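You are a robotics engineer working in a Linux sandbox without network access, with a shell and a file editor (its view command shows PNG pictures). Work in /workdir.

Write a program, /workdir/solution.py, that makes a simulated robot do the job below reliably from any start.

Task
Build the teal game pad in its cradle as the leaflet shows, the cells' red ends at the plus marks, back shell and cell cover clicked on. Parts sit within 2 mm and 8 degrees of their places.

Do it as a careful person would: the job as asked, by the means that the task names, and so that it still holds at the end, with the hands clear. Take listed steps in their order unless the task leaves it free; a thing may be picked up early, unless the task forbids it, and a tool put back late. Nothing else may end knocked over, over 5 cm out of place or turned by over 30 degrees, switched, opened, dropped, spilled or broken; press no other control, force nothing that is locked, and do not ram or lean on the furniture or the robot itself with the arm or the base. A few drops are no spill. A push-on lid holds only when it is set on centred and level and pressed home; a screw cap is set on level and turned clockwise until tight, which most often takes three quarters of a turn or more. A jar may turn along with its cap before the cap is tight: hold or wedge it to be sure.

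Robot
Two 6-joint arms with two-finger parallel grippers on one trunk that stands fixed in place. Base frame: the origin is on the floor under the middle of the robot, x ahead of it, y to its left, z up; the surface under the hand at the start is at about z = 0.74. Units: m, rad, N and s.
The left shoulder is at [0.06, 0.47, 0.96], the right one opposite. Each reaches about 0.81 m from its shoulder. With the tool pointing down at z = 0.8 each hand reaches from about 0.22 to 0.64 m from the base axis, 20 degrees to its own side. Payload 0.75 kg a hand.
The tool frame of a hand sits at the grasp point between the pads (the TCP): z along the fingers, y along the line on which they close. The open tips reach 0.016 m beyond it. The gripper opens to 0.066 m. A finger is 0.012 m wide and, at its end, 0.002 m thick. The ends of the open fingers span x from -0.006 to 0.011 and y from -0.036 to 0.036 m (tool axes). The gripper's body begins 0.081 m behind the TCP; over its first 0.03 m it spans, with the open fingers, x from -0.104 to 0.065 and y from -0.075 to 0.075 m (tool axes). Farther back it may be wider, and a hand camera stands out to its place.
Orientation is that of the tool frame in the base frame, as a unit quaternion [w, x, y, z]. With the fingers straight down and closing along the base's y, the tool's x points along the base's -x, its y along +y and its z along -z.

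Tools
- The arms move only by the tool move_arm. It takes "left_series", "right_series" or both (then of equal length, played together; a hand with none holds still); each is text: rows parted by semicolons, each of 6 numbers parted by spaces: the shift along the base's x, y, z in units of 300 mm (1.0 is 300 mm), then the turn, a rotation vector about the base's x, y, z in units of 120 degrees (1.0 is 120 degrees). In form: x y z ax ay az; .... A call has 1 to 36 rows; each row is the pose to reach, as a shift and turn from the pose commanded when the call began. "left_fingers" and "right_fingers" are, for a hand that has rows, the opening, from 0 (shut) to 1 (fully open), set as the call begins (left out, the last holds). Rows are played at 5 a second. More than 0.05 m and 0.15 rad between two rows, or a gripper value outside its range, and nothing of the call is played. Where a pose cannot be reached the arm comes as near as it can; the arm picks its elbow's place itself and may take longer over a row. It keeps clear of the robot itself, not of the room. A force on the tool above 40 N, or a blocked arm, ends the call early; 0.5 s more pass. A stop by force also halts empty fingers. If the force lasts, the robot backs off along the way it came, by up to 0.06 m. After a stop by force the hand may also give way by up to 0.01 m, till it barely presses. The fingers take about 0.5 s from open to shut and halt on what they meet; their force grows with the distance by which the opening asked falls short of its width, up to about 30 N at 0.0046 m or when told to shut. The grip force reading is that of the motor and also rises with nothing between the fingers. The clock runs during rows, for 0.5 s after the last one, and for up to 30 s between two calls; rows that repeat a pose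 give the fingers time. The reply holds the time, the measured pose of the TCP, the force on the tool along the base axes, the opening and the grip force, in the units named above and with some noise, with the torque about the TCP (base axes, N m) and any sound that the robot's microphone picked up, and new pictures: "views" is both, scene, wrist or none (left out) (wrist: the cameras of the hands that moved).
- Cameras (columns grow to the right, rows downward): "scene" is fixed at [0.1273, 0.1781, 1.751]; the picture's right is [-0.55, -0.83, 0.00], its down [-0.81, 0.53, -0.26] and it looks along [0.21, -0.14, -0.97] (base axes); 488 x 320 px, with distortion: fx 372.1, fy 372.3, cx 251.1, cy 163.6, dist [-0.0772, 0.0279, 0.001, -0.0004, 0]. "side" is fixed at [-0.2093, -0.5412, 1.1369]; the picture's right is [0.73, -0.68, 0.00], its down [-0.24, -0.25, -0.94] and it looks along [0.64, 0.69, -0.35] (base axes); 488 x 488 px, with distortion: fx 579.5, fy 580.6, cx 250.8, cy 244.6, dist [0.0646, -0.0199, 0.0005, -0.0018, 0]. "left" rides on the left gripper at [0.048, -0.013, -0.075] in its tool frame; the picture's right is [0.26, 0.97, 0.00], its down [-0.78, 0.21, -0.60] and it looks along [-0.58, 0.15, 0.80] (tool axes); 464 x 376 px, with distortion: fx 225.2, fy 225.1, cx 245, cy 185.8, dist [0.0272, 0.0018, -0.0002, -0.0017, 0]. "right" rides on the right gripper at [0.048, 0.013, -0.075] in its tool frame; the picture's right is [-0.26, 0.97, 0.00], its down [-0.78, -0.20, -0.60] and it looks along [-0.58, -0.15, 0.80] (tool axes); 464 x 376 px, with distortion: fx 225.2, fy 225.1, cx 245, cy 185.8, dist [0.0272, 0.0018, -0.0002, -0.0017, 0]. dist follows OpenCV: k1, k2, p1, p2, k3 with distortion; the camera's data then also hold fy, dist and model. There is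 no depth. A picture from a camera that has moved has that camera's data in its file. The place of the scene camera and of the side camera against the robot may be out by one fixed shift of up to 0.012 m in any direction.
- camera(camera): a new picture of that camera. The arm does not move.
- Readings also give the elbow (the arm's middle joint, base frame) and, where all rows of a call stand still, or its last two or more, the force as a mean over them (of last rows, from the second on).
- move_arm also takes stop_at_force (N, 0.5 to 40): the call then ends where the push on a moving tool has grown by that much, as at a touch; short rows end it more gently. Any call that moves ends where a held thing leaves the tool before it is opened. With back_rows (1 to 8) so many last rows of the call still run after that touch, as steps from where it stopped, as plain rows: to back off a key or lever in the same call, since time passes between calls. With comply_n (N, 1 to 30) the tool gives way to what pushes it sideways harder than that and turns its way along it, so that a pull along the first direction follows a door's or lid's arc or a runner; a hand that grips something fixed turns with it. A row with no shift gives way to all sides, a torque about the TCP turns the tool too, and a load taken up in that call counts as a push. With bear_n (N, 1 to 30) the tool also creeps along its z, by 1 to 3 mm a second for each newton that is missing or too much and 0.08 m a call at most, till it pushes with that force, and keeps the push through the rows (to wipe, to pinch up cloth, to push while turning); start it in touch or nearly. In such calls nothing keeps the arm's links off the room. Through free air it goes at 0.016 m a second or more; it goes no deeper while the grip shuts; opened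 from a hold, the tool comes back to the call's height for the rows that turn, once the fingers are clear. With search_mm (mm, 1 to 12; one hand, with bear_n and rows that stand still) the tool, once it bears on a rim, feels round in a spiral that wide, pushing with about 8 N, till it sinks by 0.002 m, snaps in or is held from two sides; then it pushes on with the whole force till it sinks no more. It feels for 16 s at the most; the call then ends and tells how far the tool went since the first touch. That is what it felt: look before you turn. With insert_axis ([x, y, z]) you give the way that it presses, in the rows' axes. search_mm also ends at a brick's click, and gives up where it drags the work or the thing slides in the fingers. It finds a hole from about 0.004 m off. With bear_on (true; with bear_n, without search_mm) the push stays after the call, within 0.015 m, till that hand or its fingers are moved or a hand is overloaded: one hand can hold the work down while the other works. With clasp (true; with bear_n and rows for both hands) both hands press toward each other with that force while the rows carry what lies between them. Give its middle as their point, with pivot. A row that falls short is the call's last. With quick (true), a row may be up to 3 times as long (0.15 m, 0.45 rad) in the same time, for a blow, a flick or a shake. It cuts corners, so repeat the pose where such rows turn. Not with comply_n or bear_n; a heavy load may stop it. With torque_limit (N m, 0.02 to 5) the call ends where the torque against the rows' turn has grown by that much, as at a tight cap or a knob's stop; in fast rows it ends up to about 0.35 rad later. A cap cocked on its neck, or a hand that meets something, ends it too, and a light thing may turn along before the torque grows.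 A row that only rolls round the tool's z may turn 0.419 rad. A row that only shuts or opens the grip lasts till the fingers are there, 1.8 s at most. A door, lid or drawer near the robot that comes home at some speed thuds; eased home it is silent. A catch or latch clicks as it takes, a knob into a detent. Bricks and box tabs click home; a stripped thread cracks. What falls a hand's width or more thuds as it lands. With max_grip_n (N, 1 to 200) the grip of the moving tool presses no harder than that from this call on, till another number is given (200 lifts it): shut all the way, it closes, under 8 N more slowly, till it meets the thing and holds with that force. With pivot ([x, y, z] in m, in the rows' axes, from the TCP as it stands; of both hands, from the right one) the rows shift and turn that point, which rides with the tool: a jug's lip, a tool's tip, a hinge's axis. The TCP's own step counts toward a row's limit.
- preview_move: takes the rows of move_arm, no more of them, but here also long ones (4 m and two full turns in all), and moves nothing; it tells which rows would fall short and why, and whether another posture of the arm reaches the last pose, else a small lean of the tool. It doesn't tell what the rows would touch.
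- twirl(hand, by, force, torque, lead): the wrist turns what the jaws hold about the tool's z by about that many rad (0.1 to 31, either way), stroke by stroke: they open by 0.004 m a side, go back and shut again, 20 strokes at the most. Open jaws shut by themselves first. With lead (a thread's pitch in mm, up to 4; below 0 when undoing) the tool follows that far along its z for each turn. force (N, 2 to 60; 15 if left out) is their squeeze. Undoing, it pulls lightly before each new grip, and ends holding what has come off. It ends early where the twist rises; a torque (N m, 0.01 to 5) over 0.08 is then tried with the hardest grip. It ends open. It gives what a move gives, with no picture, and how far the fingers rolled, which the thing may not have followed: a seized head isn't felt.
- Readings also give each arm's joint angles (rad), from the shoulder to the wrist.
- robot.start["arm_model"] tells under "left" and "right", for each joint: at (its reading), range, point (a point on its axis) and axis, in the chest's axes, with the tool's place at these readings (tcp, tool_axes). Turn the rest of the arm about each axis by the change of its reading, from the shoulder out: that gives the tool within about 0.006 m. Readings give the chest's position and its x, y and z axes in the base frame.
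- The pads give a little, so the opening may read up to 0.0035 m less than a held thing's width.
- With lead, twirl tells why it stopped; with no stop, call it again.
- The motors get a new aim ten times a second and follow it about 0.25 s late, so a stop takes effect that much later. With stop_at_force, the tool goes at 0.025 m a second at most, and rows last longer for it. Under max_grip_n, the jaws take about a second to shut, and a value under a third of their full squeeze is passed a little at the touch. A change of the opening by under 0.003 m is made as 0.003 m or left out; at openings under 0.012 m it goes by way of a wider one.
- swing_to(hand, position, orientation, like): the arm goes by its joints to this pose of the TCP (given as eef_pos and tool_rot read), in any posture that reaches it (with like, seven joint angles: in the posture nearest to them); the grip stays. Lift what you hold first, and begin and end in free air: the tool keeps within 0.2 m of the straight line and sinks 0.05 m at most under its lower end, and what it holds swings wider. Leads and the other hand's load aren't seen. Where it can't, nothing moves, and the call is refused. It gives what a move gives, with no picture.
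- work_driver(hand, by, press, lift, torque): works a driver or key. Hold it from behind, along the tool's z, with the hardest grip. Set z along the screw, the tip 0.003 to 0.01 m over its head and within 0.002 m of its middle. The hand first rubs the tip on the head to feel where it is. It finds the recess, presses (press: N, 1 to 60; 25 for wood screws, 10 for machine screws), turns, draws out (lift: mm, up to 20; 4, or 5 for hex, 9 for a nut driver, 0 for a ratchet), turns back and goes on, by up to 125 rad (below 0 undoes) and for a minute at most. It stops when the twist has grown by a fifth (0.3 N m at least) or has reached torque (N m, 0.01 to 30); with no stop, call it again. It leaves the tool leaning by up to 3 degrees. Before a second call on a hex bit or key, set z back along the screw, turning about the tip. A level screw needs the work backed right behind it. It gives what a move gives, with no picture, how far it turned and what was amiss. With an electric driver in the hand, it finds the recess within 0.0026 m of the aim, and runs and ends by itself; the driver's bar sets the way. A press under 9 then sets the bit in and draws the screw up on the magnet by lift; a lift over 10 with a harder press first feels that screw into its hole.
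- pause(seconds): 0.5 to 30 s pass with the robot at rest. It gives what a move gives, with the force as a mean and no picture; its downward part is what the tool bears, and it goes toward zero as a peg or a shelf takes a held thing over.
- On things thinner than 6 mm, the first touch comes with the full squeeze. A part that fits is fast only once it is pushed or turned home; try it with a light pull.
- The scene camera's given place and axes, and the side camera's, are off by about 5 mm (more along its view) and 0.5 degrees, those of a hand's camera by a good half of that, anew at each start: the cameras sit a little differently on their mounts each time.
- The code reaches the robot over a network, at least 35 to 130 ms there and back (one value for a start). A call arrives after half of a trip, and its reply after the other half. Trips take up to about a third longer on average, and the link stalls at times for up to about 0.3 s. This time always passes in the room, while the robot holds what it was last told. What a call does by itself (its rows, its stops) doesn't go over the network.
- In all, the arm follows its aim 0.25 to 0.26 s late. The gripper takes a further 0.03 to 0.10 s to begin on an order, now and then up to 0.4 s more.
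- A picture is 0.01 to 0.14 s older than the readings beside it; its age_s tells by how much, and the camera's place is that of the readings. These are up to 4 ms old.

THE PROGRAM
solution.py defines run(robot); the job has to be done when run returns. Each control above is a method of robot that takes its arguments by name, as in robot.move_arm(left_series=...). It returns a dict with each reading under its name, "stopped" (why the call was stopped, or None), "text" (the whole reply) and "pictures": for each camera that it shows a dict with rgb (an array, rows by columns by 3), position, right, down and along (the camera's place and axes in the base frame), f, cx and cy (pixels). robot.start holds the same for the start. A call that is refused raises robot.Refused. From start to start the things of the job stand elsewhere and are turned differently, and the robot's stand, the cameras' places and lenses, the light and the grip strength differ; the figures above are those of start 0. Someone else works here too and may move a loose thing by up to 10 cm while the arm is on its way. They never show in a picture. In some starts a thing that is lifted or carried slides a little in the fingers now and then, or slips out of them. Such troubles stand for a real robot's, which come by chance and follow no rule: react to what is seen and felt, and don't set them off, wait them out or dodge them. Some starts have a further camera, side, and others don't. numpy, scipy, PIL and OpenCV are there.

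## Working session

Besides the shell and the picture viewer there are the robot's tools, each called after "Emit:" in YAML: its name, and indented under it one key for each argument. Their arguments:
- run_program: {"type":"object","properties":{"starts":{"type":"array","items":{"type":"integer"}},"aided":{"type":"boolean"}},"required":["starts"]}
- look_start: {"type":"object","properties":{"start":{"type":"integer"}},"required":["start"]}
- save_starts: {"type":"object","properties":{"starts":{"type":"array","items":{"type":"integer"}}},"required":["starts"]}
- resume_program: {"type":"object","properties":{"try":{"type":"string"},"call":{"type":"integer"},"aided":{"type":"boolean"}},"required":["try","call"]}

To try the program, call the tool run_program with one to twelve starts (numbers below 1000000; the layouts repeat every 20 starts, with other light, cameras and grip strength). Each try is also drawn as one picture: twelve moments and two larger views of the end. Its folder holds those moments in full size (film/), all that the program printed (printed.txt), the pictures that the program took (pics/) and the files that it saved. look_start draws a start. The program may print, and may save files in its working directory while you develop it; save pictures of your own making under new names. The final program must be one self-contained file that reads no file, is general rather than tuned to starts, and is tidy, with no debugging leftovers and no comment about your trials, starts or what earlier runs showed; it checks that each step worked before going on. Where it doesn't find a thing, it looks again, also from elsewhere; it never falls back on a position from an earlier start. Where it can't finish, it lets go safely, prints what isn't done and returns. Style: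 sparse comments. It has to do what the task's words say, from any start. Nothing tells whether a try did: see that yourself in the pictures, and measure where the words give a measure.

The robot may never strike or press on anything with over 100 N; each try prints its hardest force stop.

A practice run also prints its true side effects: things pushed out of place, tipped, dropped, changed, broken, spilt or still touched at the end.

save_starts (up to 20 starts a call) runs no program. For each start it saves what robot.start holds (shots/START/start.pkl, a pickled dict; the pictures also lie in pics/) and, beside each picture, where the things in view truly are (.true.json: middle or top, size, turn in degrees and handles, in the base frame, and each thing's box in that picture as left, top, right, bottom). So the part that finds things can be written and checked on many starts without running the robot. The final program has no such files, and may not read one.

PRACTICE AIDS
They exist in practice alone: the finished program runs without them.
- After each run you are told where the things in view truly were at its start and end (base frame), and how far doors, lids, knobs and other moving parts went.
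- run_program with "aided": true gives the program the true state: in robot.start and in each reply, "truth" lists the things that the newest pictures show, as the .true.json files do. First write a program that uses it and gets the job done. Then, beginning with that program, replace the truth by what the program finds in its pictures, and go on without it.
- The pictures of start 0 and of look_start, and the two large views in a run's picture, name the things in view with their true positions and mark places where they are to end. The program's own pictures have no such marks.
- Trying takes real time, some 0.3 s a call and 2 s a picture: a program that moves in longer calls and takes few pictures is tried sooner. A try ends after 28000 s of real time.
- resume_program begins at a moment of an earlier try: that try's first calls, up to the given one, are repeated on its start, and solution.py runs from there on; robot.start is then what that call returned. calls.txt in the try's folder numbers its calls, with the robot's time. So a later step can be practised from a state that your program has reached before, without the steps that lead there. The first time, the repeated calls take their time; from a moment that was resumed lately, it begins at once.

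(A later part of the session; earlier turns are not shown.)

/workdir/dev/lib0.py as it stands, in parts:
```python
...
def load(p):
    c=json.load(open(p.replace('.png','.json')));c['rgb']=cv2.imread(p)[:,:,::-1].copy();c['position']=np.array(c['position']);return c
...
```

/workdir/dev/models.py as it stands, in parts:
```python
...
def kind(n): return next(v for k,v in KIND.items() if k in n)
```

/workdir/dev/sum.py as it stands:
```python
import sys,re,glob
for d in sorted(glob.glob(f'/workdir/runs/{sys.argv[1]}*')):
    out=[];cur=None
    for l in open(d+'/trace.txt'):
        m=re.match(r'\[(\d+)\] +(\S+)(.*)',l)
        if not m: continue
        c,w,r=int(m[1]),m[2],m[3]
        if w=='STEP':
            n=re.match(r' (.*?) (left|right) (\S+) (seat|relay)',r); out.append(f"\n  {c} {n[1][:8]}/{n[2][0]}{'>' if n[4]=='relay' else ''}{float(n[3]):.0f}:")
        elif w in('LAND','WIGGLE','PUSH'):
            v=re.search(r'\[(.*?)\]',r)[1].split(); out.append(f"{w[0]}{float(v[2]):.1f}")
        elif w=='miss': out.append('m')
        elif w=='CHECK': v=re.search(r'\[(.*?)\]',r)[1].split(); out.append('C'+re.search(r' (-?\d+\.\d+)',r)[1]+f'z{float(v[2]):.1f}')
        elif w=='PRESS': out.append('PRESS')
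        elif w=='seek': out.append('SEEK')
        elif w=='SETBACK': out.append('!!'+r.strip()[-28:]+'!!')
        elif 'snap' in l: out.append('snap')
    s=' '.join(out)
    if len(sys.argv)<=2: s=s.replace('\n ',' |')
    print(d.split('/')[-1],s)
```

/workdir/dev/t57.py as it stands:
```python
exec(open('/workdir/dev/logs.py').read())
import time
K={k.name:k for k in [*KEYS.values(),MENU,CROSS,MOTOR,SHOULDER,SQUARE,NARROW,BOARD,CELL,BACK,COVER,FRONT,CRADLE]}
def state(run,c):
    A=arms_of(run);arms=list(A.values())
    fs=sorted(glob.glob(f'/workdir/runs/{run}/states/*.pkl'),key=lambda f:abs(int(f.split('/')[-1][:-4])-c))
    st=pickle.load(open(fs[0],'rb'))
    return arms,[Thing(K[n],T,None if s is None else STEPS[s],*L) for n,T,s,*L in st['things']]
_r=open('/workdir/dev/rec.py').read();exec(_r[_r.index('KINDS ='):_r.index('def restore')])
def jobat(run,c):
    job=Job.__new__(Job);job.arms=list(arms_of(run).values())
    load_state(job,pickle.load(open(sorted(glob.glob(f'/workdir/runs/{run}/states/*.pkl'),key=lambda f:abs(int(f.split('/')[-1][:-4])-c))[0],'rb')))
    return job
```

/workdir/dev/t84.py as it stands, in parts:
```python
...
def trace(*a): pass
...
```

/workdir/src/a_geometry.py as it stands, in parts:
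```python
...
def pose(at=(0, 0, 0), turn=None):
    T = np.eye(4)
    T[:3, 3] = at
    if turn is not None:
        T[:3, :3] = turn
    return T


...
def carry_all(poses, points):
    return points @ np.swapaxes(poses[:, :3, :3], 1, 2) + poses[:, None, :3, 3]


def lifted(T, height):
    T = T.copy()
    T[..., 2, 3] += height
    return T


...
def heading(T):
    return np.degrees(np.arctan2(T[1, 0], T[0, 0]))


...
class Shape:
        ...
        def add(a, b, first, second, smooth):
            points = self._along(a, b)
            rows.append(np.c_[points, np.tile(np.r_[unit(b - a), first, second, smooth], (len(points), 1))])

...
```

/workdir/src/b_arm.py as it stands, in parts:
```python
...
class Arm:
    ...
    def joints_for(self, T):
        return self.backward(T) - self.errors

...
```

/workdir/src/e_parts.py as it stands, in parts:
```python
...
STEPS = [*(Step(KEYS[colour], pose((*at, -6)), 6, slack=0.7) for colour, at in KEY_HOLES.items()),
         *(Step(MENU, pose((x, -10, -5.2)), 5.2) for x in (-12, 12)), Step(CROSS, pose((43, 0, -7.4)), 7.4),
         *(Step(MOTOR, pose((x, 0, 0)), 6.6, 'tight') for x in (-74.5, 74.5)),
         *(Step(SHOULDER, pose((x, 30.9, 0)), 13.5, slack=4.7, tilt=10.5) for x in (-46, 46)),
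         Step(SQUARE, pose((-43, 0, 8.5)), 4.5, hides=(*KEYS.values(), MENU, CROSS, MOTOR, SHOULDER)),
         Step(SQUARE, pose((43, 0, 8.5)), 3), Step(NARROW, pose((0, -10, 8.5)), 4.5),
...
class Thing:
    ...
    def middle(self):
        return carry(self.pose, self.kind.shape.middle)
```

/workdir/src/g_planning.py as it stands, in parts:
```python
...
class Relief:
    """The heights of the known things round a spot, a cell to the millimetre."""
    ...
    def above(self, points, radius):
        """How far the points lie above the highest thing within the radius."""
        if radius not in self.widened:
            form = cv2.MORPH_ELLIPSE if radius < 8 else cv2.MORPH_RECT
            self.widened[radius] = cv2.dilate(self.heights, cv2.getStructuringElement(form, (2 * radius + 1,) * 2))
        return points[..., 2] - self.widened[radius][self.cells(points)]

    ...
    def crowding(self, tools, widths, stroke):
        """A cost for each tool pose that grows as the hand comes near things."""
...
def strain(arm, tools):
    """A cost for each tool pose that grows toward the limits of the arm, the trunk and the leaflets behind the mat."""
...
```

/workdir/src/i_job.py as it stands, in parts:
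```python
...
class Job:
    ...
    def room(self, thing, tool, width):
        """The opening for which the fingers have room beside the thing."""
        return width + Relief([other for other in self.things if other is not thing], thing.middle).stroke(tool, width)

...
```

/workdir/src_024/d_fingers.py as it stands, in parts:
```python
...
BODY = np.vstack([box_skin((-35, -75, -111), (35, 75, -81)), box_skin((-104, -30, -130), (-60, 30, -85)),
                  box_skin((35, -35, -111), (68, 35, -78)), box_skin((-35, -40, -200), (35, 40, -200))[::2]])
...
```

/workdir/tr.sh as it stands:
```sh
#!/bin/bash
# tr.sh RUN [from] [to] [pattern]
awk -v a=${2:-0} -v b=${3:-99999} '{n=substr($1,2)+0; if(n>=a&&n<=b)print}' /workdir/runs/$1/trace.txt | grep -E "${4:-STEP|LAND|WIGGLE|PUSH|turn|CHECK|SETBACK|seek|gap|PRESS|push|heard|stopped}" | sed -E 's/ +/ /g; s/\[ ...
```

```bash
cd /workdir; python dev/sum.py 027; W=170 ./tr.sh 027_start61 300 999 "STEP|SETBACK|seek|CHECK" | tail -22
```

```text
027_start61  | 48 pink key/l3: m C0.75z1.6 C0.73z0.9  | 73 orange k/r>7: !!ange key is not where it was!! SEEK  | 78 orange k/r>8:  | 90 orange k/l4: m W2.6 W3.9 W3.9 C0.73z0.6  | 124 purple k/r6: W3.1 C0.53z1.7 C0.58z1.2  | 147 white ke/r>6:  | 160 white ke/l2: C0.68z1.0  | 177 menu key/l4: C0.6z1.3 C0.6z0.0  | 198 menu key/r4: m W1.9 C0.55z0.9  | 224 cross ke/r4: C0.59z-1.3 C0.64z-1.3  | 247 motor/l2: m C0.62z1.7 C0.63z2.2 PRESS C0.64z0.1  | 291 motor/r0: m m C0.56z0.4 C0.61z0.2  | 330 shoulder/r>9:  | 342 shoulder/l6: m C0.54z-0.1  | 377 shoulder/linf: !!oulder key cannot be reached!! SEEK  | 381 shoulder/linf: !!oulder key cannot be reached!! SEEK  | 385 shoulder/linf: !!oulder key cannot be reached!! SEEK  | 389 shoulder/linf: !!oulder key cannot be reached!! SEEK  | 393 shoulder/linf: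 !!oulder key cannot be reached!!
027_start62  | 49 pink key/l2: C0.74z2.2 C0.72z1.3  | 69 orange k/r>5:  | 83 orange k/l2: m m m C0.61z0.8  | 114 purple k/r>6: m  | 131 purple k/l2: C0.6z0.4  | 149 white ke/r>5: m  | 166 white ke/l1: W0.4 C0.65z1.3 C0.71z0.8  | 187 menu key/l2: W5.4 W5.1 C0.59z0.2  | 213 menu key/r7: C0.73z-0.1  | 235 cross ke/r3: C0.74z-0.3  | 252 motor/l1: C0.61z1.2 C0.61z2.0 PRESS C0.64z0.2  | 292 motor/r1: m m C0.75z-0.5  | 322 shoulder/l4: !! shoulder key does not go in!!  | 386 shoulder/l4: m C0.54z3.0 C0.6z0.8  | 413 shoulder/r9: C0.67z0.5 C0.66z-1.1 C0.58z2.0 C0.57z0.0 C0.71z0.5 C0.6z-0.1 C0.6z-0.6 C0.6z0.6 C0.67z1.1 C0.61z-1.0 C0.72z0.9 C0.61z1.1 C0.67z0.8  | 451 square p/l2: W0.7 C0.71z1.6 C0.71z1.4  | 471 square p/l6: W4.4 W3.7 W1.1 C0.72z1.5 C0.79z1.1  | 501 narrow p/l1: C0.73z1.3 C0.74z1.0 C0.73z0.9 C0.7z1.1 C0.8z0.4 C0.5z1.9 C0.61z0.5 C0.59z-0.7 C0.59z1.4 C0.57z-0.4  | 533 board/l1: W4.8 W0.2 C0.65z-0.8  | 553 cell/l1: C0.66z5.0 PRESS snap  | 581 cell/l11: m m C0.7z6.6 PRESS snap C0.6z-0.4 C0.64z-0.5 C0.61z-0.4  | 627 back she/l>9: m  | 643 back she/l1: C0.62z0.7 PRESS snap  | 669 cover/l1: C0.71z1.9 PRESS snap
027_start63  | 46 pink key/r6: C0.81z0.3  | 63 orange k/l8: C0.76z0.7  | 83 purple k/r4: C0.67z-0.0  | 101 white ke/r5: C0.76z0.3  | 118 menu key/r4: C0.66z0.4  | 135 menu key/r3: C0.66z0.2  | 156 cross ke/r2: m C0.72z-0.3  | 178 motor/r3: W4.8 C0.74z-1.1 C0.74z-1.3  | 203 motor/r0: C0.73z0.3  | 232 shoulder/r10: C0.71z0.6  | 269 shoulder/r5: m C0.7z0.5 C0.75z0.1 C0.81z0.3 C0.7z1.0 C0.66z-0.6 C0.88z0.2 C0.71z-0.0 C0.67z-0.2 C0.59z0.3 C0.79z0.3 C0.74z1.8 C0.72z1.4 C0.71z1.7 PRESS C0.62z1.0 C0.74z-0.0  | 321 square p/l8: m W2.1 W3.9 W4.2 W4.2 W4.1 C0.86z0.8  | 365 square p/l>7:  | 377 square p/r3: W0.2 C0.89z0.3  | 396 narrow p/l5: W3.9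 W0.1 C0.9z0.1 C0.88z0.2 C0.9z0.1 C0.89z-0.2 C0.67z1.0 C0.69z-0.8 C0.7z-0.4 C0.69z1.0  | 427 board/l14: C0.74z-0.5  | 446 cell/r1: C0.81z6.0 PRESS snap  | 472 cell/r13: m C0.81z7.1 PRESS snap C0.72z-0.9 C0.68z0.5 C0.71z-0.1  | 517 back she/r8: m C0.78z1.8 C0.65z2.2 !!ack shell does not sit right!!  | 549 back she/r1: C0.73z4.1 PRESS snap  | 576 cover/l8: m C0.69z2.7 PRESS snap
027_start64  | 49 pink key/l3: C0.8z0.6  | 68 orange k/r>7:  | 81 orange k/l4: m m C0.79z0.5  | 108 purple k/r6: W2.5 C0.67z1.1 C0.69z0.3  | 130 white ke/r>9:  | 144 white ke/l2: C0.79z0.4  | 163 menu key/l5: C0.61z-0.1  | 180 menu key/r3: C0.68z0.4  | 201 cross ke/r1: m C0.72z-0.8  | 222 motor/l1: C0.79z-0.7  | 244 motor/r0: C0.55z-0.8  | 266 shoulder/r>9:  | 279 shoulder/l6: m m C0.65z1.0  | 311 shoulder/r6: C0.59z0.8 C0.73z-0.4 C0.81z0.3 C0.83z0.1 C0.66z0.1 C0.82z0.4 C0.7z1.5 C0.72z-0.9 C0.64z-0.0 C0.74z0.6 C0.69z0.4 C0.72z0.2  | 345 square p/l5: m m W4.0 W3.2 C0.9z0.6  | 380 square p/l>8:  | 392 square p/r4: C0.88z0.3  | 410 narrow p/l3: C0.78z0.1 C0.88z0.1 C0.87z0.3 C0.88z0.4 C0.87z0.1 C0.66z1.2 C0.68z-0.2 C0.64z1.6 C0.65z0.1 C0.69z-1.0 C0.67z0.3  | 451 board/l>9: m m  | 474 board/r3: C0.73z-0.8  | 494 cell/r3: C0.77z5.8 PRESS snap  | 520 cell/l12: m C0.78z5.7 PRESS snap C0.72z-0.6 C0.72z-0.6 C0.7z-0.2  | 564 back she/r>9: m  | 581 back she/r2: C0.68z5.4 PRESS snap  | 605 cover/l4: C0.7z2.6 PRESS snap
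027_start65  | 48 pink key/l6: !!pink key is not where it was!! SEEK SEEK  | 60 pink key/r>8:  | 72 pink key/l3: C0.77z1.3 C0.78z0.8  | 93 orange k/r>7: m  | 110 orange k/l3: m m W5.2 W0.1 C0.75z0.6  | 138 purple k/r5: C0.72z0.2  | 156 white ke/r>8:  | 170 white ke/l2: m C0.72z0.5  | 192 menu key/r>8:  | 205 menu key/l4: C0.63z0.7 C0.64z0.4  | 227 menu key/r3: m m C0.66z0.1  | 256 cross ke/r1: m m m C0.77z-0.7  | 285 motor/l2: m C0.68z-0.3 C0.71z-0.4  | 313 motor/r0: C0.71z-0.1  | 335 shoulder/r>9: m  | 351 shoulder/l6: m C0.69z0.2  | 376 shoulder/r5: C0.61z0.7 C0.73z-0.4 C0.81z0.5 C0.84z0.3 C0.7z-0.5 C0.69z-0.0 C0.65z0.3 C0.73z1.2 C0.74z0.8 C0.75z0.1 C0.69z-0.4 C0.78z0.5  | 410 square p/l4: C0.88z0.7  | 427 square p/l>8: m  | 443 square p/r4: W0.1 C0.9z0.2  | 462 narrow p/l3: W0.9 C0.83z0.2 C0.88z0.3 C0.86z0.6 C0.83z0.3 C0.7z-0.2 C0.69z0.9 C0.68z3.0 C0.71z1.6 C0.72z1.6 PRESS C0.61z1.9 C0.65z1.8 !!ulder key does not sit right!!  | 515 shoulder/r10: C0.68z2.4 C0.69z2.0 PRESS C0.68z1.8 C0.71z1.7 !!ulder key does not sit right!!  | 555 shoulder/r7: !! shoulder key does not go in!!  | 612 shoulder/r5: !!lder key slid in the fingers!!  | 674 shoulder/r5: !! shoulder key does not go in!!  | 742 shoulder/r6: !! shoulder key does not go in!!
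027_start70  | 48 pink key/r>7:  | 60 pink key/l3: C0.78z1.2 C0.8z0.8  | 80 orange k/r>7: !!ange key is not where it was!! SEEK SEEK  | 91 orange k/r>10:  | 104 orange k/l4: m C0.77z0.8  | 126 purple k/r>9:  | 140 purple k/l4: C0.69z0.4  | 159 white ke/r>5: m  | 177 white ke/l2: C0.76z0.9  | 195 menu key/r>7:  | 208 menu key/l4: C0.65z0.5  | 227 menu key/r>11: m  | 245 menu key/l8: C0.6z0.1  | 268 cross ke/r6: !!grip on the cross key failed!! SEEK  | 283 cross ke/r6: W-1.3 C0.69z-0.5  | 302 motor/l1: m C0.75z-0.5  | 335 motor/r4: m m m C0.68z-1.9 C0.68z-1.1  | 380 shoulder/l6: C0.63z1.3 C0.68z1.2  | 402 shoulder/r>20:  | 415 shoulder/r17: C0.74z0.7 C0.81z0.4 C0.6z0.2 C0.76z2.0 C0.71z0.8 C0.69z0.4 C0.67z0.1 C0.76z0.4 C0.71z0.0 C0.78z0.4 C0.63z0.4 C0.81z0.4 C0.72z-0.3  | 451 square p/l5: m C0.89z0.5  | 473 square p/l14: C0.9z0.3  | 489 narrow p/l3: C0.85z0.2 C0.85z0.5 C0.87z0.3 C0.88z0.3 C0.66z2.2 C0.62z4.8 C0.69z3.9 PRESS C0.7z0.6 C0.66z0.4 C0.69z-0.2 C0.57z0.4  | 535 board/l8: m C0.75z-0.4  | 557 cell/l4: m C0.77z4.1 PRESS snap  | 587 cell/l13: C0.77z7.0 PRESS snap C0.61z4.3 C0.52z4.9 C0.53z3.3 !!the board does not sit right!!  | 631 board/l6: C0.71z-0.7 C0.73z0.1 C0.62z1.3 C0.7z-0.6  | 658 back she/l16: C0.72z6.7 C0.79z7.0 !!ack shell does not sit right!!  | 700 back she/l4: C0.71z2.4 PRESS snap  | 725 cover/l4: m C0.68z2.4 PRESS snap
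[328] CHECK motor 0.56 [0.35 -1.33 0.43 -4.97 0.52 0.01] [0.32, 0.62, 0.51]
[330] CHECK motor 0.61 [0.11 -0.26 0.24 -0.22 1.06 0.05] [0.32, 0.6, 0.57, 0.61, 0.69]
[330] STEP shoulder key right 8.95 relay lean 0.19 0.0 [504.17 -147.75 745.63] width 31.7 True at [0. 3.3 7.5]
[342] STEP shoulder key left 5.76 seat lean 6.0 11.81 [315.11 20.61 747.1] width 31.7 True at [0. 3.34 10.65]
[377] CHECK shoulder key 0.54 [-0.08 0.33 -0.05 -3.14 0.75 0.01] [0.57, 0.54, 0.78]
[377] STEP shoulder key left inf seat lean 0.61 10.74 [655.95 -67.85 745.7] width 31.7 True at [0. 3.3 7.5]
[377] SETBACK the shoulder key cannot be reached
[381] seek shoulder key 60 0.49@[656. -67. 747.] up1.00
[381] STEP shoulder key left inf seat lean 0.45 10.74 [655.87 -66.89 746.57] width 31.7 True at [0. 3.3 7.5]
[381] SETBACK the shoulder key cannot be reached
[385] seek shoulder key 60 0.53@[656. -66. 746.] up1.00 0.09@[610. -100. 745.] up-0.67
[385] STEP shoulder key left inf seat lean 0.35 10.74 [656.2 -66.34 746.08] width 31.7 True at [0. 3.3 7.5]
[385] SETBACK the shoulder key cannot be reached
[389] seek shoulder key 60 0.55@[656. -66. 746.] up1.00 0.00@[611. -94. 747.] up1.00
[389] STEP shoulder key left inf seat lean 0.31 10.74 [656.25 -66.29 745.75] width 31.7 True at [0. 3.3 7.5]
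[389] SETBACK the shoulder key cannot be reached
[393] seek shoulder key 60 0.53@[656. -67. 746.] up1.00 0.07@[610. -98. 747.] up1.00
[393] STEP shoulder key left inf seat lean 0.3 10.74 [656.41 -66.58 746.17] width 31.7 True at [0. 3.3 7.5]
[393] SETBACK the shoulder key cannot be reached
```

View /workdir/runs/027_start62/film.png

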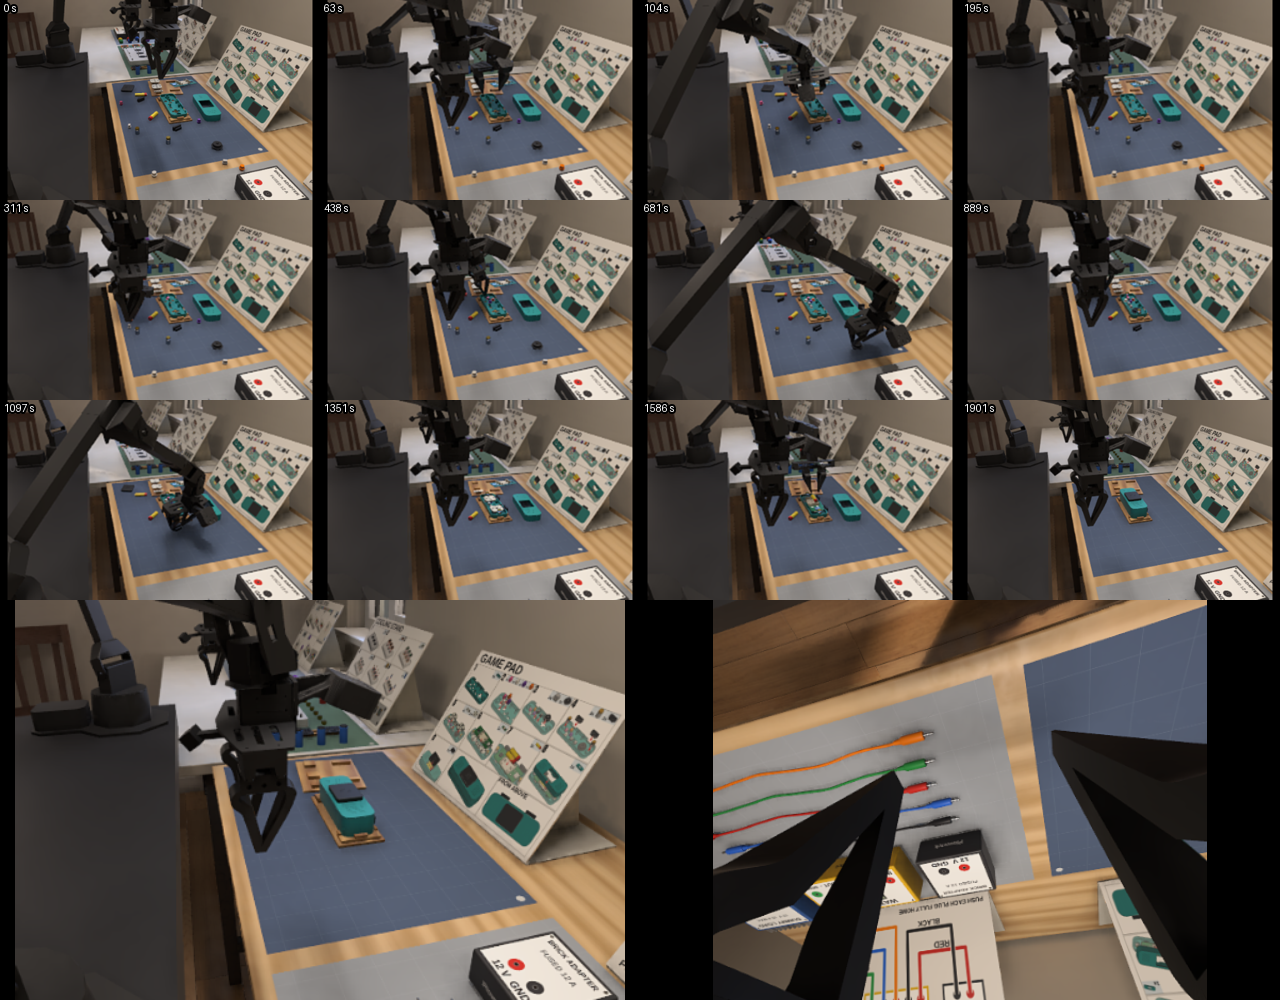

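```bash
cd /workdir && W=170 ./tr.sh 027_start65 376 620 "STEP|SETBACK|seek|CHECK shoulder|PRESS|push|SLIDE|gap|REVIEW" | head -70
```

```text
[376] CHECK shoulder key 0.69 [0.17 0.35 0.22 -0.35 -0.35 -0.17] [0.66, 0.67, 0.82]
[376] STEP shoulder key right 4.84 seat lean 4.93 12.23 [377.27 -322.76 746.29] width 31.7 True at [0. 3.34 10.65]
[382] gap 30.7 31.7 33.0 miss [0.16 -0.62 -0.81 0.11 0.18 -0.48]
[388] SLIDE shoulder key [-5.28 2.56 10.62 0.22 -0.31 -0.99] [3.59 -4.41 0.72]
[389] SLIDE shoulder key [-2.3 -0.41 10.19 -0.98 1.17 -0.5] [7.38 -8.32 0.23]
[390] SLIDE shoulder key [-0.68 -1.14 6.19 -1.4 1.31 -0.46] [2.49 -2.1 1.21]
[391] SLIDE shoulder key [-0.24 -1.06 9.02 -1.55 2.02 -0.62] [6.18 -8.72 0.33]
[392] SLIDE shoulder key [-0.94 -1.19 2.87 -3.22 0.51 -0.32] [-2.5 3.02 5.59]
[397] CHECK shoulder key 0.61 [-0.1 0.31 0.67 -1.89 -0.3 0.19] [0.57, 0.64, 0.72]
[397] REVIEW
[410] CHECK shoulder key 0.73 [0.36 0.34 1.25 -2.2 -0.46 -0.16] [0.84, 0.75, 0.81, 0.87, 0.87]
[410] CHECK shoulder key 0.74 [-0.25 0.24 0.83 -2.46 -0.14 0.18] [0.76, 0.8, 0.75, 0.79, 0.8]
[410] STEP square pad left 4.1 seat lean 11.92 12.16 [468.22 269.26 756.48] width 42 True at [-0.2 0. 1.26]
[415] gap 41.4 42 8.5 miss [-0.43 0.13 0.26 0.12 -0.02 0.22]
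[427] STEP square pad left 7.78 relay lean 0.18 0.0 [470.44 203.3 755.79] width 42 True at [0. 0. 1.24]
[436] gap 41.8 42 8.5 miss [0.89 0.77 0.38 0.01 0.28 0.04]
[443] STEP square pad right 3.88 seat lean 6.0 6.04 [321.4 28.69 741.95] width 42 True at [-0.1 0. 1.25]
[449] gap 41.8 42 9.5 miss [-0.46 -0.49 -0.57 0.02 -0.05 0.18]
[462] STEP narrow pad left 2.78 seat lean 18.01 18.02 [471.59 151.83 756.07] width 15.1 True at [-0.93 0. -0.65]
[468] gap 14.7 15.1 10.1 miss [0.44 0.64 -0.23 -0.17 -0.2 -0.12]
[481] REVIEW
[493] CHECK shoulder key 0.69 [-0.01 -0. 0.91 -3.94 -0.12 -0.22] [0.68, 0.77, 0.82, 0.85]
[493] CHECK shoulder key 0.68 [-0. -0.09 2.96 -4.14 -0.04 -0.08] [0.72, 0.72, 0.65, 0.66]
[498] CHECK shoulder key 0.71 [-0.14 -0.04 1.65 -3.38 -0.54 -0.07] [0.76, 0.74, 0.83]
[501] CHECK shoulder key 0.72 [-0.14 -0.01 1.63 -3.77 -0.47 -0.02] [0.77, 0.74, 0.83, 0.78, 0.72]
[506] PRESS shoulder key right 12.78 1.36
[507] push 7 0.0 [0.16 -0.04 -1.86] [0.65 -0.33 8.6]
[508] push 11 0.0 [0.49 -0.02 -1.07] [-4.97 0.38 9.]
[512] CHECK shoulder key 0.61 [0.47 0.23 1.89 -5.72 -0.09 -0.12] [0.6, 0.7, 0.7]
[515] CHECK shoulder key 0.65 [0.41 0.07 1.8 -5.76 -0.13 0.04] [0.6, 0.69, 0.7, 0.77, 0.72]
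[515] SETBACK the shoulder key does not sit right
[515] STEP shoulder key right 9.52 seat lean 6.32 15.86 [506.79 -55.77 764.95] width 31.7 True at [0. 3.37 10.66]
[521] gap 30.7 31.7 32.9 miss [0.87 -0.33 -0.98 0.37 0.47 -0.32]
[527] SLIDE shoulder key [-3.35 2.38 11.25 0.15 0.24 -1.23] [5.14 -5.46 0.79]
[528] SLIDE shoulder key [-1.22 -0.34 9.01 -0.73 0.34 -1.12] [-1.51 2.6 3.9]
[529] SLIDE shoulder key [-0.09 -0.27 8.81 -0.74 0.1 -0.93] [-2.91 2.38 1.1]
[530] SLIDE shoulder key [-0.16 -0.02 5.94 -2.59 -0.39 -0.97] [7.15 -6.65 1.49]
[531] SLIDE shoulder key [-0.46 -0.09 5.8 -2.89 -0.42 -1.22] [5.44 -4.66 2.39]
[532] SLIDE shoulder key [-0.46 -0.05 5.1 -3.11 0.34 -0.74] [5.15 -5.86 3.89]
[533] SLIDE shoulder key [-0.29 -0.29 3.7 -3.24 -1.01 -0.65] [0.74 -2.58 6.1]
[538] CHECK shoulder key 0.68 [0.35 0.24 2.38 -4.05 1.63 -0.11] [0.68, 0.64, 0.72]
[541] CHECK shoulder key 0.69 [0.2 0.17 2.01 -3.65 0.88 -0.06] [0.68, 0.67, 0.72, 0.75, 0.76]
[546] PRESS shoulder key right 12.78 1.36
[547] push 7 0.0 [0.68 0.71 -0.39] [1.76 0.28 9.4]
[548] push 11 0.0 [0.16 0.61 -1.73] [0.49 0.09 13.4]
[552] CHECK shoulder key 0.68 [0.48 0.25 1.77 -3.18 0.41 0.04] [0.66, 0.64, 0.75]
[555] CHECK shoulder key 0.71 [0.4 0.15 1.67 -3.54 0.13 0.01] [0.66, 0.64, 0.76, 0.75, 0.75]
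[555] SETBACK the shoulder key does not sit right
[555] STEP shoulder key right 7.32 seat lean 8.57 15.9 [506.06 -54.74 764.53] width 31.7 True at [0. 3.37 10.66]
[561] gap 30.7 31.7 32.9 miss [-0.81 -0.33 -0.4 0.31 0.3 0.08]
[567] SLIDE shoulder key [-4.33 2.59 15.03 0.32 -0.1 -1.41] [7.25 -7.75 5.2]
[568] SLIDE shoulder key [-4.49 4.25 15.13 0.07 -0.13 -1.17] [4.14 -4.86 6.7]
[569] SLIDE shoulder key [-5.21 4.9 15.17 -0.02 0.14 -1.33] [6.24 -5.06 4.3]
[576] SLIDE shoulder key [-4.5 3.37 15.28 0.51 -0.35 -1.01] [8.15 -7.34 5.7]
[577] SLIDE shoulder key [-4.81 3.86 15.27 0.14 -0.33 -1.01] [1.63 -0.87 8.8]
[578] SLIDE shoulder key [-4.76 4.12 15.26 -0.12 0.06 -1.4] [2.93 -1.87 7.6]
[585] SLIDE shoulder key [-3.37 3.55 14.91 -0.04 -0.25 -1.04] [2.42 -1.17 5.6]
[586] SLIDE shoulder key [-3.42 3.67 14.91 -0.16 -0.14 -1.28] [5.44 -4.76 5.1]
[587] SLIDE shoulder key [-4.01 4.11 14.45 -0.06 -0.04 -1.12] [6.44 -4.85 5.49]
[594] SLIDE shoulder key [-4.49 3.98 14.88 0.43 -2.02 -1.34] [2.82 -1.67 5.5]
[595] SLIDE shoulder key [-4.67 4.19 14.73 -0.25 0.53 -0.93] [5.13 -4.16 3.8]
[596] SLIDE shoulder key [-4.66 4.14 14.66 -0.73 1.04 -0.81] [5.95 -6.56 4.7]
[603] SLIDE shoulder key [-4.4 2.03 15.07 0.26 0.57 -1.01] [5.94 -5.76 4.6]
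[604] SLIDE shoulder key [-5.23 4.66 15.16 0.14 -0.05 -0.9] [4.04 -3.97 5.7]
[605] SLIDE shoulder key [-7.66 5.82 15.76 -0.3 0.11 -1.23] [3.03 -2.17 5.5]
[605] SETBACK the shoulder key does not go in
[612] STEP shoulder key right 5.09 seat lean 6.0 12.23 [349.95 -149.43 747.1] width 31.7 True at [0. 3.34 10.65]
[617] gap 30.7 31.7 33.3 miss [-0.06 -0.34 0.52 0. 0.22 0.12]
```

```bash
cd /workdir && cat > dev/t91.py <<'E'
exec(open('/workdir/dev/t57.py').read())
job=jobat(sys.argv[1],int(sys.argv[2]));step=STEPS[int(sys.argv[3])];t=[t for t in job.things if t.kind is step.kind and not t.step][0]
others=[o for o in job.things if o is not t];G,W,own=t.kind.grasps
print('mat',job.mat,t.middle,heading(t.pose),[(o.kind.name,o.middle.round()) for o in others if np.linalg.norm(o.middle-t.middle)<130 and not o.step])
R=Relief(others,t.middle)
for a in job.arms:
    tools=t.pose@G
    lean=np.degrees(np.arccos(np.clip(-tools[:,2,2],-1,1)));q=a.joints_for(tools)
    s=strain(a,tools);s2=strain(a,lifted(tools,65));c=R.crowding(tools,W,5.5)
    k=np.flatnonzero(lean<70)
    for g in k[np.argsort(-np.minimum(q[k,2],.8)+np.maximum(q[k,1]-1.1,0)+lean[k]/500+own[k]/100)][:8]:
        print(a.side,'lean %.0f tilt %.2f'%(lean[g],tools[g,2,1]),W[g],q[g].round(2),'strain %.1f %.1f crowd %.1f'%(s[g],s2[g],c[g]))
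E
python dev/t91.py 027_start61 377 10
```

```text
Traceback (most recent call last):
  File "/workdir/dev/t91.py", line 2, in <module>
    job=jobat(sys.argv[1],int(sys.argv[2]));step=STEPS[int(sys.argv[3])];t=[t for t in job.things if t.kind is step.kind and not t.step][0]
                                                                           ~~~~~~~~~~~~~~~~~~~~~~~~~~~~~~~~~~~~~~~~~~~~~~~~~~~~~~~~~~~~~^^^
IndexError: list index out of range
```

```bash
cd /workdir && ls; ls shots | head -3; ls shots/$(ls shots | head -1)/pics; python - <<'E'
import json,glob
f=sorted(glob.glob('/workdir/shots/*/pics/*scene*.true.json'))[0]
d=json.load(open(f));print(type(d), list(d)[:5] if isinstance(d,dict) else len(d))
s=json.dumps(d);print(len(s));print(s[:1500])
E
grep -h "CHECK shoulder" runs/02[67]_*/trace.txt | sed -E 's/[][]/ /g' | awk '{if($5>0.5){n++;z+=$8;zz+=$8*$8;r+=$9}}END{print n,z/n,sqrt(zz/n-(z/n)^2),r/n}'
```

```text
build.sh
det.sh
dev
mont.py
pics
rank.sh
runs
shots
solution.py
src
src_021
src_022
src_023b
src_024
start0
tmp
tr.sh
up.py
0
1
10
000_left.json
000_left.png
000_left.true.json
000_right.json
000_right.png
000_right.true.json
000_scene.json
000_scene.png
000_scene.true.json
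000_side.json
000_side.png
000_side.true.json
<class 'dict'> ['time_s', 'things']
2739
{"time_s": 0.0, "things": [{"name": "orange round key", "centre": [0.489, -0.009, 0.747], "size": [0.015, 0.015, 0.015], "yaw": 137.0, "tilt": 0, "foot_top_z": [0.74, 0.755], "box": [232, 112, 237, 118]}, {"name": "purple round key", "centre": [0.346, 0.012, 0.747], "size": [0.015, 0.015, 0.015], "yaw": 150.0, "tilt": 0, "foot_top_z": [0.74, 0.755], "box": [254, 157, 259, 162]}, {"name": "white round key", "centre": [0.447, -0.035, 0.747], "size": [0.015, 0.015, 0.015], "yaw": -100.0, "tilt": 0, "foot_top_z": [0.74, 0.755], "box": [248, 120, 253, 125]}, {"name": "pink round key", "centre": [0.491, -0.061, 0.747], "size": [0.015, 0.015, 0.015], "yaw": -125.0, "tilt": 0, "foot_top_z": [0.74, 0.755], "box": [247, 103, 252, 109]}, {"name": "cross key", "centre": [0.313, -0.258, 0.749], "size": [0.034, 0.034, 0.019], "yaw": 76.0, "tilt": 0, "foot_top_z": [0.74, 0.759], "box": [334, 113, 346, 124]}, {"name": "menu key", "centre": [0.338, 0.091, 0.747], "size": [0.014, 0.01, 0.014], "yaw": -18.0, "tilt": 0, "foot_top_z": [0.74, 0.754]}, {"name": "menu key", "centre": [0.542, -0.053, 0.747], "size": [0.014, 0.01, 0.014], "yaw": -11.0, "tilt": 0, "foot_top_z": [0.74, 0.754]}, {"name": "shoulder key", "centre": [0.393, -0.107, 0.747], "size": [0.032, 0.013, 0.015], "yaw": 131.0, "tilt": 0, "foot_top_z": [0.74, 0.755], "box": [279, 118, 285, 130]}, {"name": "rumble motor", "centre": [0.295, -0.094, 0.752], "size": [0.014, 0.014, 0.024], "yaw": -158.0, "tilt": 0, "foot_top_z": [0.74, 0.7
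64 1.29891 0.888735 -2.6175
```

```bash
cd /workdir && sed -i 's/job=jobat(sys.argv\[1\],int(sys.argv\[2\]));step/job=jobat(sys.argv[1],int(sys.argv[2]));step/' dev/t91.py && ls runs/027_start61/states | sort -n | tail -12 | xargs; python dev/t91.py 027_start61 381 10
```

```text
177.pkl 198.pkl 221.pkl 247.pkl 291.pkl 330.pkl 342.pkl 377.pkl 381.pkl 385.pkl 389.pkl 393.pklTraceback (most recent call last):
  File "/workdir/dev/t91.py", line 2, in <module>
    job=jobat(sys.argv[1],int(sys.argv[2]));step=STEPS[int(sys.argv[3])];t=[t for t in job.things if t.kind is step.kind and not t.step][0]
                                                                           ~~~~~~~~~~~~~~~~~~~~~~~~~~~~~~~~~~~~~~~~~~~~~~~~~~~~~~~~~~~~~^^^
IndexError: list index out of range
```

```bash
cd /workdir && ls start0 start0/pics pics | head -30; python - <<'E'
import json,glob
for f in sorted(glob.glob('/workdir/start0/pics/*.json')):
    d=json.load(open(f));print(f,list(d))
E
sed -i 's/not t.step\]\[0\]/not t.step][-1]/' dev/t91.py; python dev/t91.py 027_start61 330 10
```

```text
pics:

start0:
pics

start0/pics:
000_left.json
000_left.png
000_right.json
000_right.png
000_scene.json
000_scene.png
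000_side.json
000_side.png
/workdir/start0/pics/000_left.json ['position', 'right', 'down', 'along', 'f', 'cx', 'cy', 'fy', 'dist', 'model', 'age_s']
/workdir/start0/pics/000_right.json ['position', 'right', 'down', 'along', 'f', 'cx', 'cy', 'fy', 'dist', 'model', 'age_s']
/workdir/start0/pics/000_scene.json ['position', 'right', 'down', 'along', 'f', 'cx', 'cy', 'fy', 'dist', 'model', 'age_s']
/workdir/start0/pics/000_side.json ['position', 'right', 'down', 'along', 'f', 'cx', 'cy', 'fy', 'dist', 'model', 'age_s']
mat [474.  -6.] [ 504.17 -147.75  745.63] 114.53800698102465 [('cell', array([ 392., -100.,  747.]))]
left lean 0 tilt 0.00 31.7 [0.91 1.36 0.2  0.08 1.61 1.42] strain inf inf crowd 0.0
left lean 0 tilt -0.00 31.7 [ 0.92  1.36  0.2   0.08  1.61 -1.71] strain inf inf crowd 0.0
left lean 0 tilt 0.00 31.7 [0.91 1.36 0.2  0.08 1.61 1.42] strain inf inf crowd 0.0
left lean 0 tilt -0.00 31.7 [ 0.92  1.36  0.2   0.08  1.61 -1.71] strain inf inf crowd 0.0
left lean 0 tilt 0.00 31.7 [0.91 1.36 0.2  0.08 1.61 1.42] strain inf inf crowd 0.0
left lean 0 tilt -0.00 31.7 [ 0.92  1.36  0.2   0.08  1.61 -1.71] strain inf inf crowd 0.0
left lean 6 tilt -0.00 31.7 [ 0.89  1.36  0.2   0.18  1.63 -1.74] strain inf inf crowd 0.0
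left lean 6 tilt 0.00 31.7 [ 0.94  1.36  0.2  -0.02  1.59  1.45] strain inf inf crowd 0.0
right lean 0 tilt 0.00 31.7 [ 0.64  0.94  1.06 -0.02  1.13  0.33] strain 0.1 0.1 crowd 0.0
right lean 0 tilt -0.00 31.7 [ 0.64  0.91  1.12 -0.02  1.1  -2.81] strain 0.6 0.6 crowd 0.0
right lean 0 tilt -0.00 31.7 [ 0.64  0.91  1.12 -0.02  1.1  -2.81] strain 0.6 0.6 crowd 0.0
right lean 0 tilt 0.00 31.7 [ 0.64  0.94  1.06 -0.02  1.13  0.33] strain 0.1 0.1 crowd 0.0
right lean 0 tilt 0.00 31.7 [ 0.64  0.94  1.07 -0.02  1.12  0.33] strain 0.1 0.0 crowd 0.0
right lean 0 tilt -0.00 31.7 [ 0.64  0.91  1.13 -0.02  1.09 -2.81] strain 0.6 0.6 crowd 0.0
right lean 6 tilt 0.00 31.7 [0.63 1.04 0.87 0.   1.32 0.32] strain 0.3 0.3 crowd 0.0
right lean 6 tilt -0.00 31.7 [ 0.64  1.    0.94  0.    1.29 -2.82] strain 0.8 0.7 crowd 0.0
```

View /workdir/start0/pics/000_left.png

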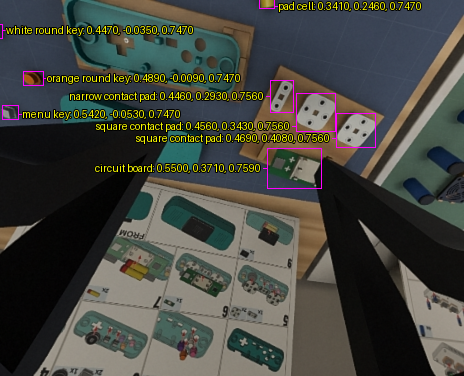

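```bash
cd /workdir && cat > dev/t92.py <<'E'
import glob,re,sys,numpy as np,collections
D=collections.defaultdict(list)
for f in glob.glob('/workdir/runs/'+sys.argv[1]+'_start*/trace.txt'):
    for l in open(f):
        m=re.match(r'\[\d+\]\s+CHECK (.*?) ([\d.]+) \[(.*?)\]',l)
        if m and float(m[2])>.45: D[m[1] if 'key' not in m[1] or m[1].split()[0] in('menu','cross','shoulder') else 'round'].append([float(x) for x in m[3].split()])
np.set_printoptions(precision=1,suppress=True,linewidth=200)
for k,v in D.items():
    v=np.array(v);print(f'{k:14s}',len(v),'med',np.median(v,0),'sd',1.48*np.median(abs(v-np.median(v,0)),0),'zmax',np.sort(v[:,2])[-4:],'zmin',v[:,2].min(),'xy',np.sort(abs(v[:,:2]).max(1))[-3:],'rot',np.sort(abs(v[:,3:]).max(1))[-3:])
E
python dev/t92.py "027"; sed -i 's/not t.step\]\[-1\]/not t.step];t=max(t,key=lambda t:t.middle[0])/' dev/t91.py; python dev/t91.py 027_start61 330 10 | grep -v ^left
```

```text
round          51 med [ 0.1 -0.1  0.5  1.2 -0.1  0. ] sd [0.3 0.3 0.4 1.  0.7 0. ] zmax [1.3 1.6 1.7 2.2] zmin -0.02 xy [0.6 0.8 0.9] rot [4.2 4.4 5.9]
menu key       24 med [-0.1 -0.2  0.2  0.   0.1  0.1] sd [0.3 0.3 0.3 2.2 1.4 0.9] zmax [0.7 0.9 1.1 1.3] zmin -0.23 xy [0.8 0.9 1.1] rot [4.5 5.  5. ]
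cross key      12 med [ 0.1 -0.1 -0.5  0.3 -0.1  0. ] sd [0.2 0.1 0.3 0.2 0.4 0. ] zmax [-0.3 -0.3 -0.3  0.1] zmin -1.29 xy [0.4 0.4 0.5] rot [0.7 0.7 0.9]
motor          49 med [-0.  -0.4 -0.3 -0.7  0.5  0. ] sd [0.4 0.3 0.6 1.6 1.7 0. ] zmax [1.3 1.7 2.  2.2] zmin -1.94 xy [1.3 1.3 1.8] rot [6.3 6.9 7.7]
shoulder key   50 med [-0.   0.2  1.2 -2.5 -0.   0. ] sd [0.3 0.2 0.8 1.9 0.5 0.2] zmax [3.  3.  3.9 4.8] zmin -0.05 xy [0.7 0.9 1.2] rot [5.8 6.4 6.8]
square pad     22 med [ 0.2  0.3  0.5  0.2 -0.1 -0.1] sd [0.4 0.3 0.3 0.2 0.3 0.5] zmax [1.1 1.4 1.5 1.6] zmin 0.07 xy [0.7 0.7 0.7] rot [2.9 4.4 4.4]
narrow pad     12 med [ 0.2 -0.1  0.2 -1.2  0.1  0.2] sd [0.3 0.4 0.2 2.2 0.2 0. ] zmax [0.3 0.4 1.  1.3] zmin -0.17 xy [0.5 0.6 0.7] rot [2.9 3.8 4.7]
board          12 med [ 0.  -0.1 -0.5  0.7 -0.1 -0.1] sd [0.5 0.5 0.5 0.2 0.2 0.4] zmax [0.1 3.3 4.3 4.9] zmin -0.94 xy [0.6 0.9 1.6] rot [0.8 0.8 1.4]
cell           8 med [-0.3 -0.2  5.9  0.1  0.  -0.3] sd [0.3 0.2 1.2 0.1 0.5 0.8] zmax [6.  6.6 7.  7.1] zmin 4.1 xy [0.5 0.6 0.7] rot [1.  1.3 2. ]
back shell     8 med [ 0.4  1.7  3.2 -0.3  0.  -0.1] sd [1.3 2.1 2.7 2.  0.5 0.5] zmax [4.1 5.4 6.7 7. ] zmin 0.71 xy [2.7 5.  5.5] rot [2.4 2.5 2.6]
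cover          4 med [-0.   0.2  2.5  0.8 -0.2  0.1] sd [0.4 0.1 0.2 0.4 0.1 0.2] zmax [1.9 2.4 2.6 2.7] zmin 1.89 xy [0.3 0.3 0.3] rot [0.5 1.1 1.1]
mat [474.  -6.] [655.95 -67.85 745.7 ] 116.36663441543035 [('back shell', array([592.,  -8., 754.]))]
right lean 48 tilt -0.01 31.7 [ 0.65  1.12  0.97 -0.54  0.24 -2.38] strain inf 1.2 crowd inf
right lean 48 tilt -0.01 31.7 [ 0.65  1.12  0.98 -0.55  0.24 -2.37] strain inf 1.2 crowd inf
right lean 54 tilt -0.01 31.7 [ 0.65  1.11  1.06 -1.38  0.13 -1.54] strain inf inf crowd inf
right lean 54 tilt 0.01 31.7 [ 0.65  1.11  1.03 -1.2   0.14  1.42] strain inf inf crowd inf
right lean 54 tilt -0.01 31.7 [ 0.65  1.11  1.06 -1.4   0.13 -1.52] strain inf inf crowd inf
right lean 54 tilt 0.01 31.7 [ 0.65  1.11  1.04 -1.22  0.14  1.44] strain inf inf crowd inf
right lean 48 tilt -0.01 31.7 [ 0.65  1.12  0.98 -0.55  0.24 -2.37] strain inf 1.2 crowd inf
right lean 48 tilt -0.01 31.7 [ 0.65  1.11  0.98 -0.55  0.23 -2.37] strain inf 1.2 crowd inf
```

```bash
cd /workdir && python - <<'E'
import sys;sys.argv=['','027_start61','330','10']
exec(open('/workdir/dev/t91.py').read().split('for a in job.arms')[0])
a=job.arms[1];print(a.errors)
tools=t.pose@G
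lean=np.degrees(np.arccos(np.clip(-tools[:,2,2],-1,1)));q=a.joints_for(tools)
s=strain(a,tools);s2=strain(a,lifted(tools,65));c=R.crowding(tools,W,5.5);room=R.above(carry_all(tools,BODY),16).min(1)
seen=set()
for g in np.argsort(lean+own/10):
    key=(round(lean[g]/6),W[g],q[g,5]>0)
    if lean[g]<56 and q[g,2]>.3 and key not in seen:
        seen.add(key);print('lean %.0f tilt %.2f'%(lean[g],tools[g,2,1]),W[g],q[g].round(2),'strain %.1f %.1f crowd %.1f room %.0f'%(s[g],s2[g],c[g],room[g]))
E
```

```text
mat [474.  -6.] [655.95 -67.85 745.7 ] 116.36663441543035 [('back shell', array([592.,  -8., 754.]))]
[-0.01 -0.    0.01  0.02  0.01 -0.13]
lean 30 tilt -0.01 31.7 [ 0.63  1.36  0.32 -0.11  0.93 -2.82] strain inf inf crowd 41.9 room 15
lean 36 tilt -0.01 31.7 [ 0.64  1.22  0.66 -0.17  0.64 -2.76] strain 5.2 1.7 crowd inf room 0
lean 36 tilt 0.01 31.7 [ 0.63  1.25  0.56 -0.16  0.69  0.37] strain inf 2.8 crowd 41.5 room 19
lean 42 tilt -0.01 31.7 [ 0.64  1.15  0.84 -0.28  0.42 -2.65] strain 2.8 0.7 crowd inf room -15
lean 42 tilt 0.01 31.7 [ 0.64  1.17  0.79 -0.25  0.46  0.47] strain 3.0 0.6 crowd 43.4 room 7
lean 48 tilt -0.01 31.7 [ 0.65  1.12  0.97 -0.54  0.24 -2.38] strain inf 1.2 crowd inf room -30
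lean 48 tilt 0.01 31.7 [ 0.64  1.13  0.93 -0.48  0.27  0.7 ] strain 3.5 1.0 crowd 43.3 room 8
lean 54 tilt -0.01 31.7 [ 0.65  1.11  1.06 -1.38  0.13 -1.54] strain inf inf crowd inf room -45
lean 54 tilt 0.01 31.7 [ 0.65  1.11  1.03 -1.2   0.14  1.42] strain inf inf crowd inf room -2
```

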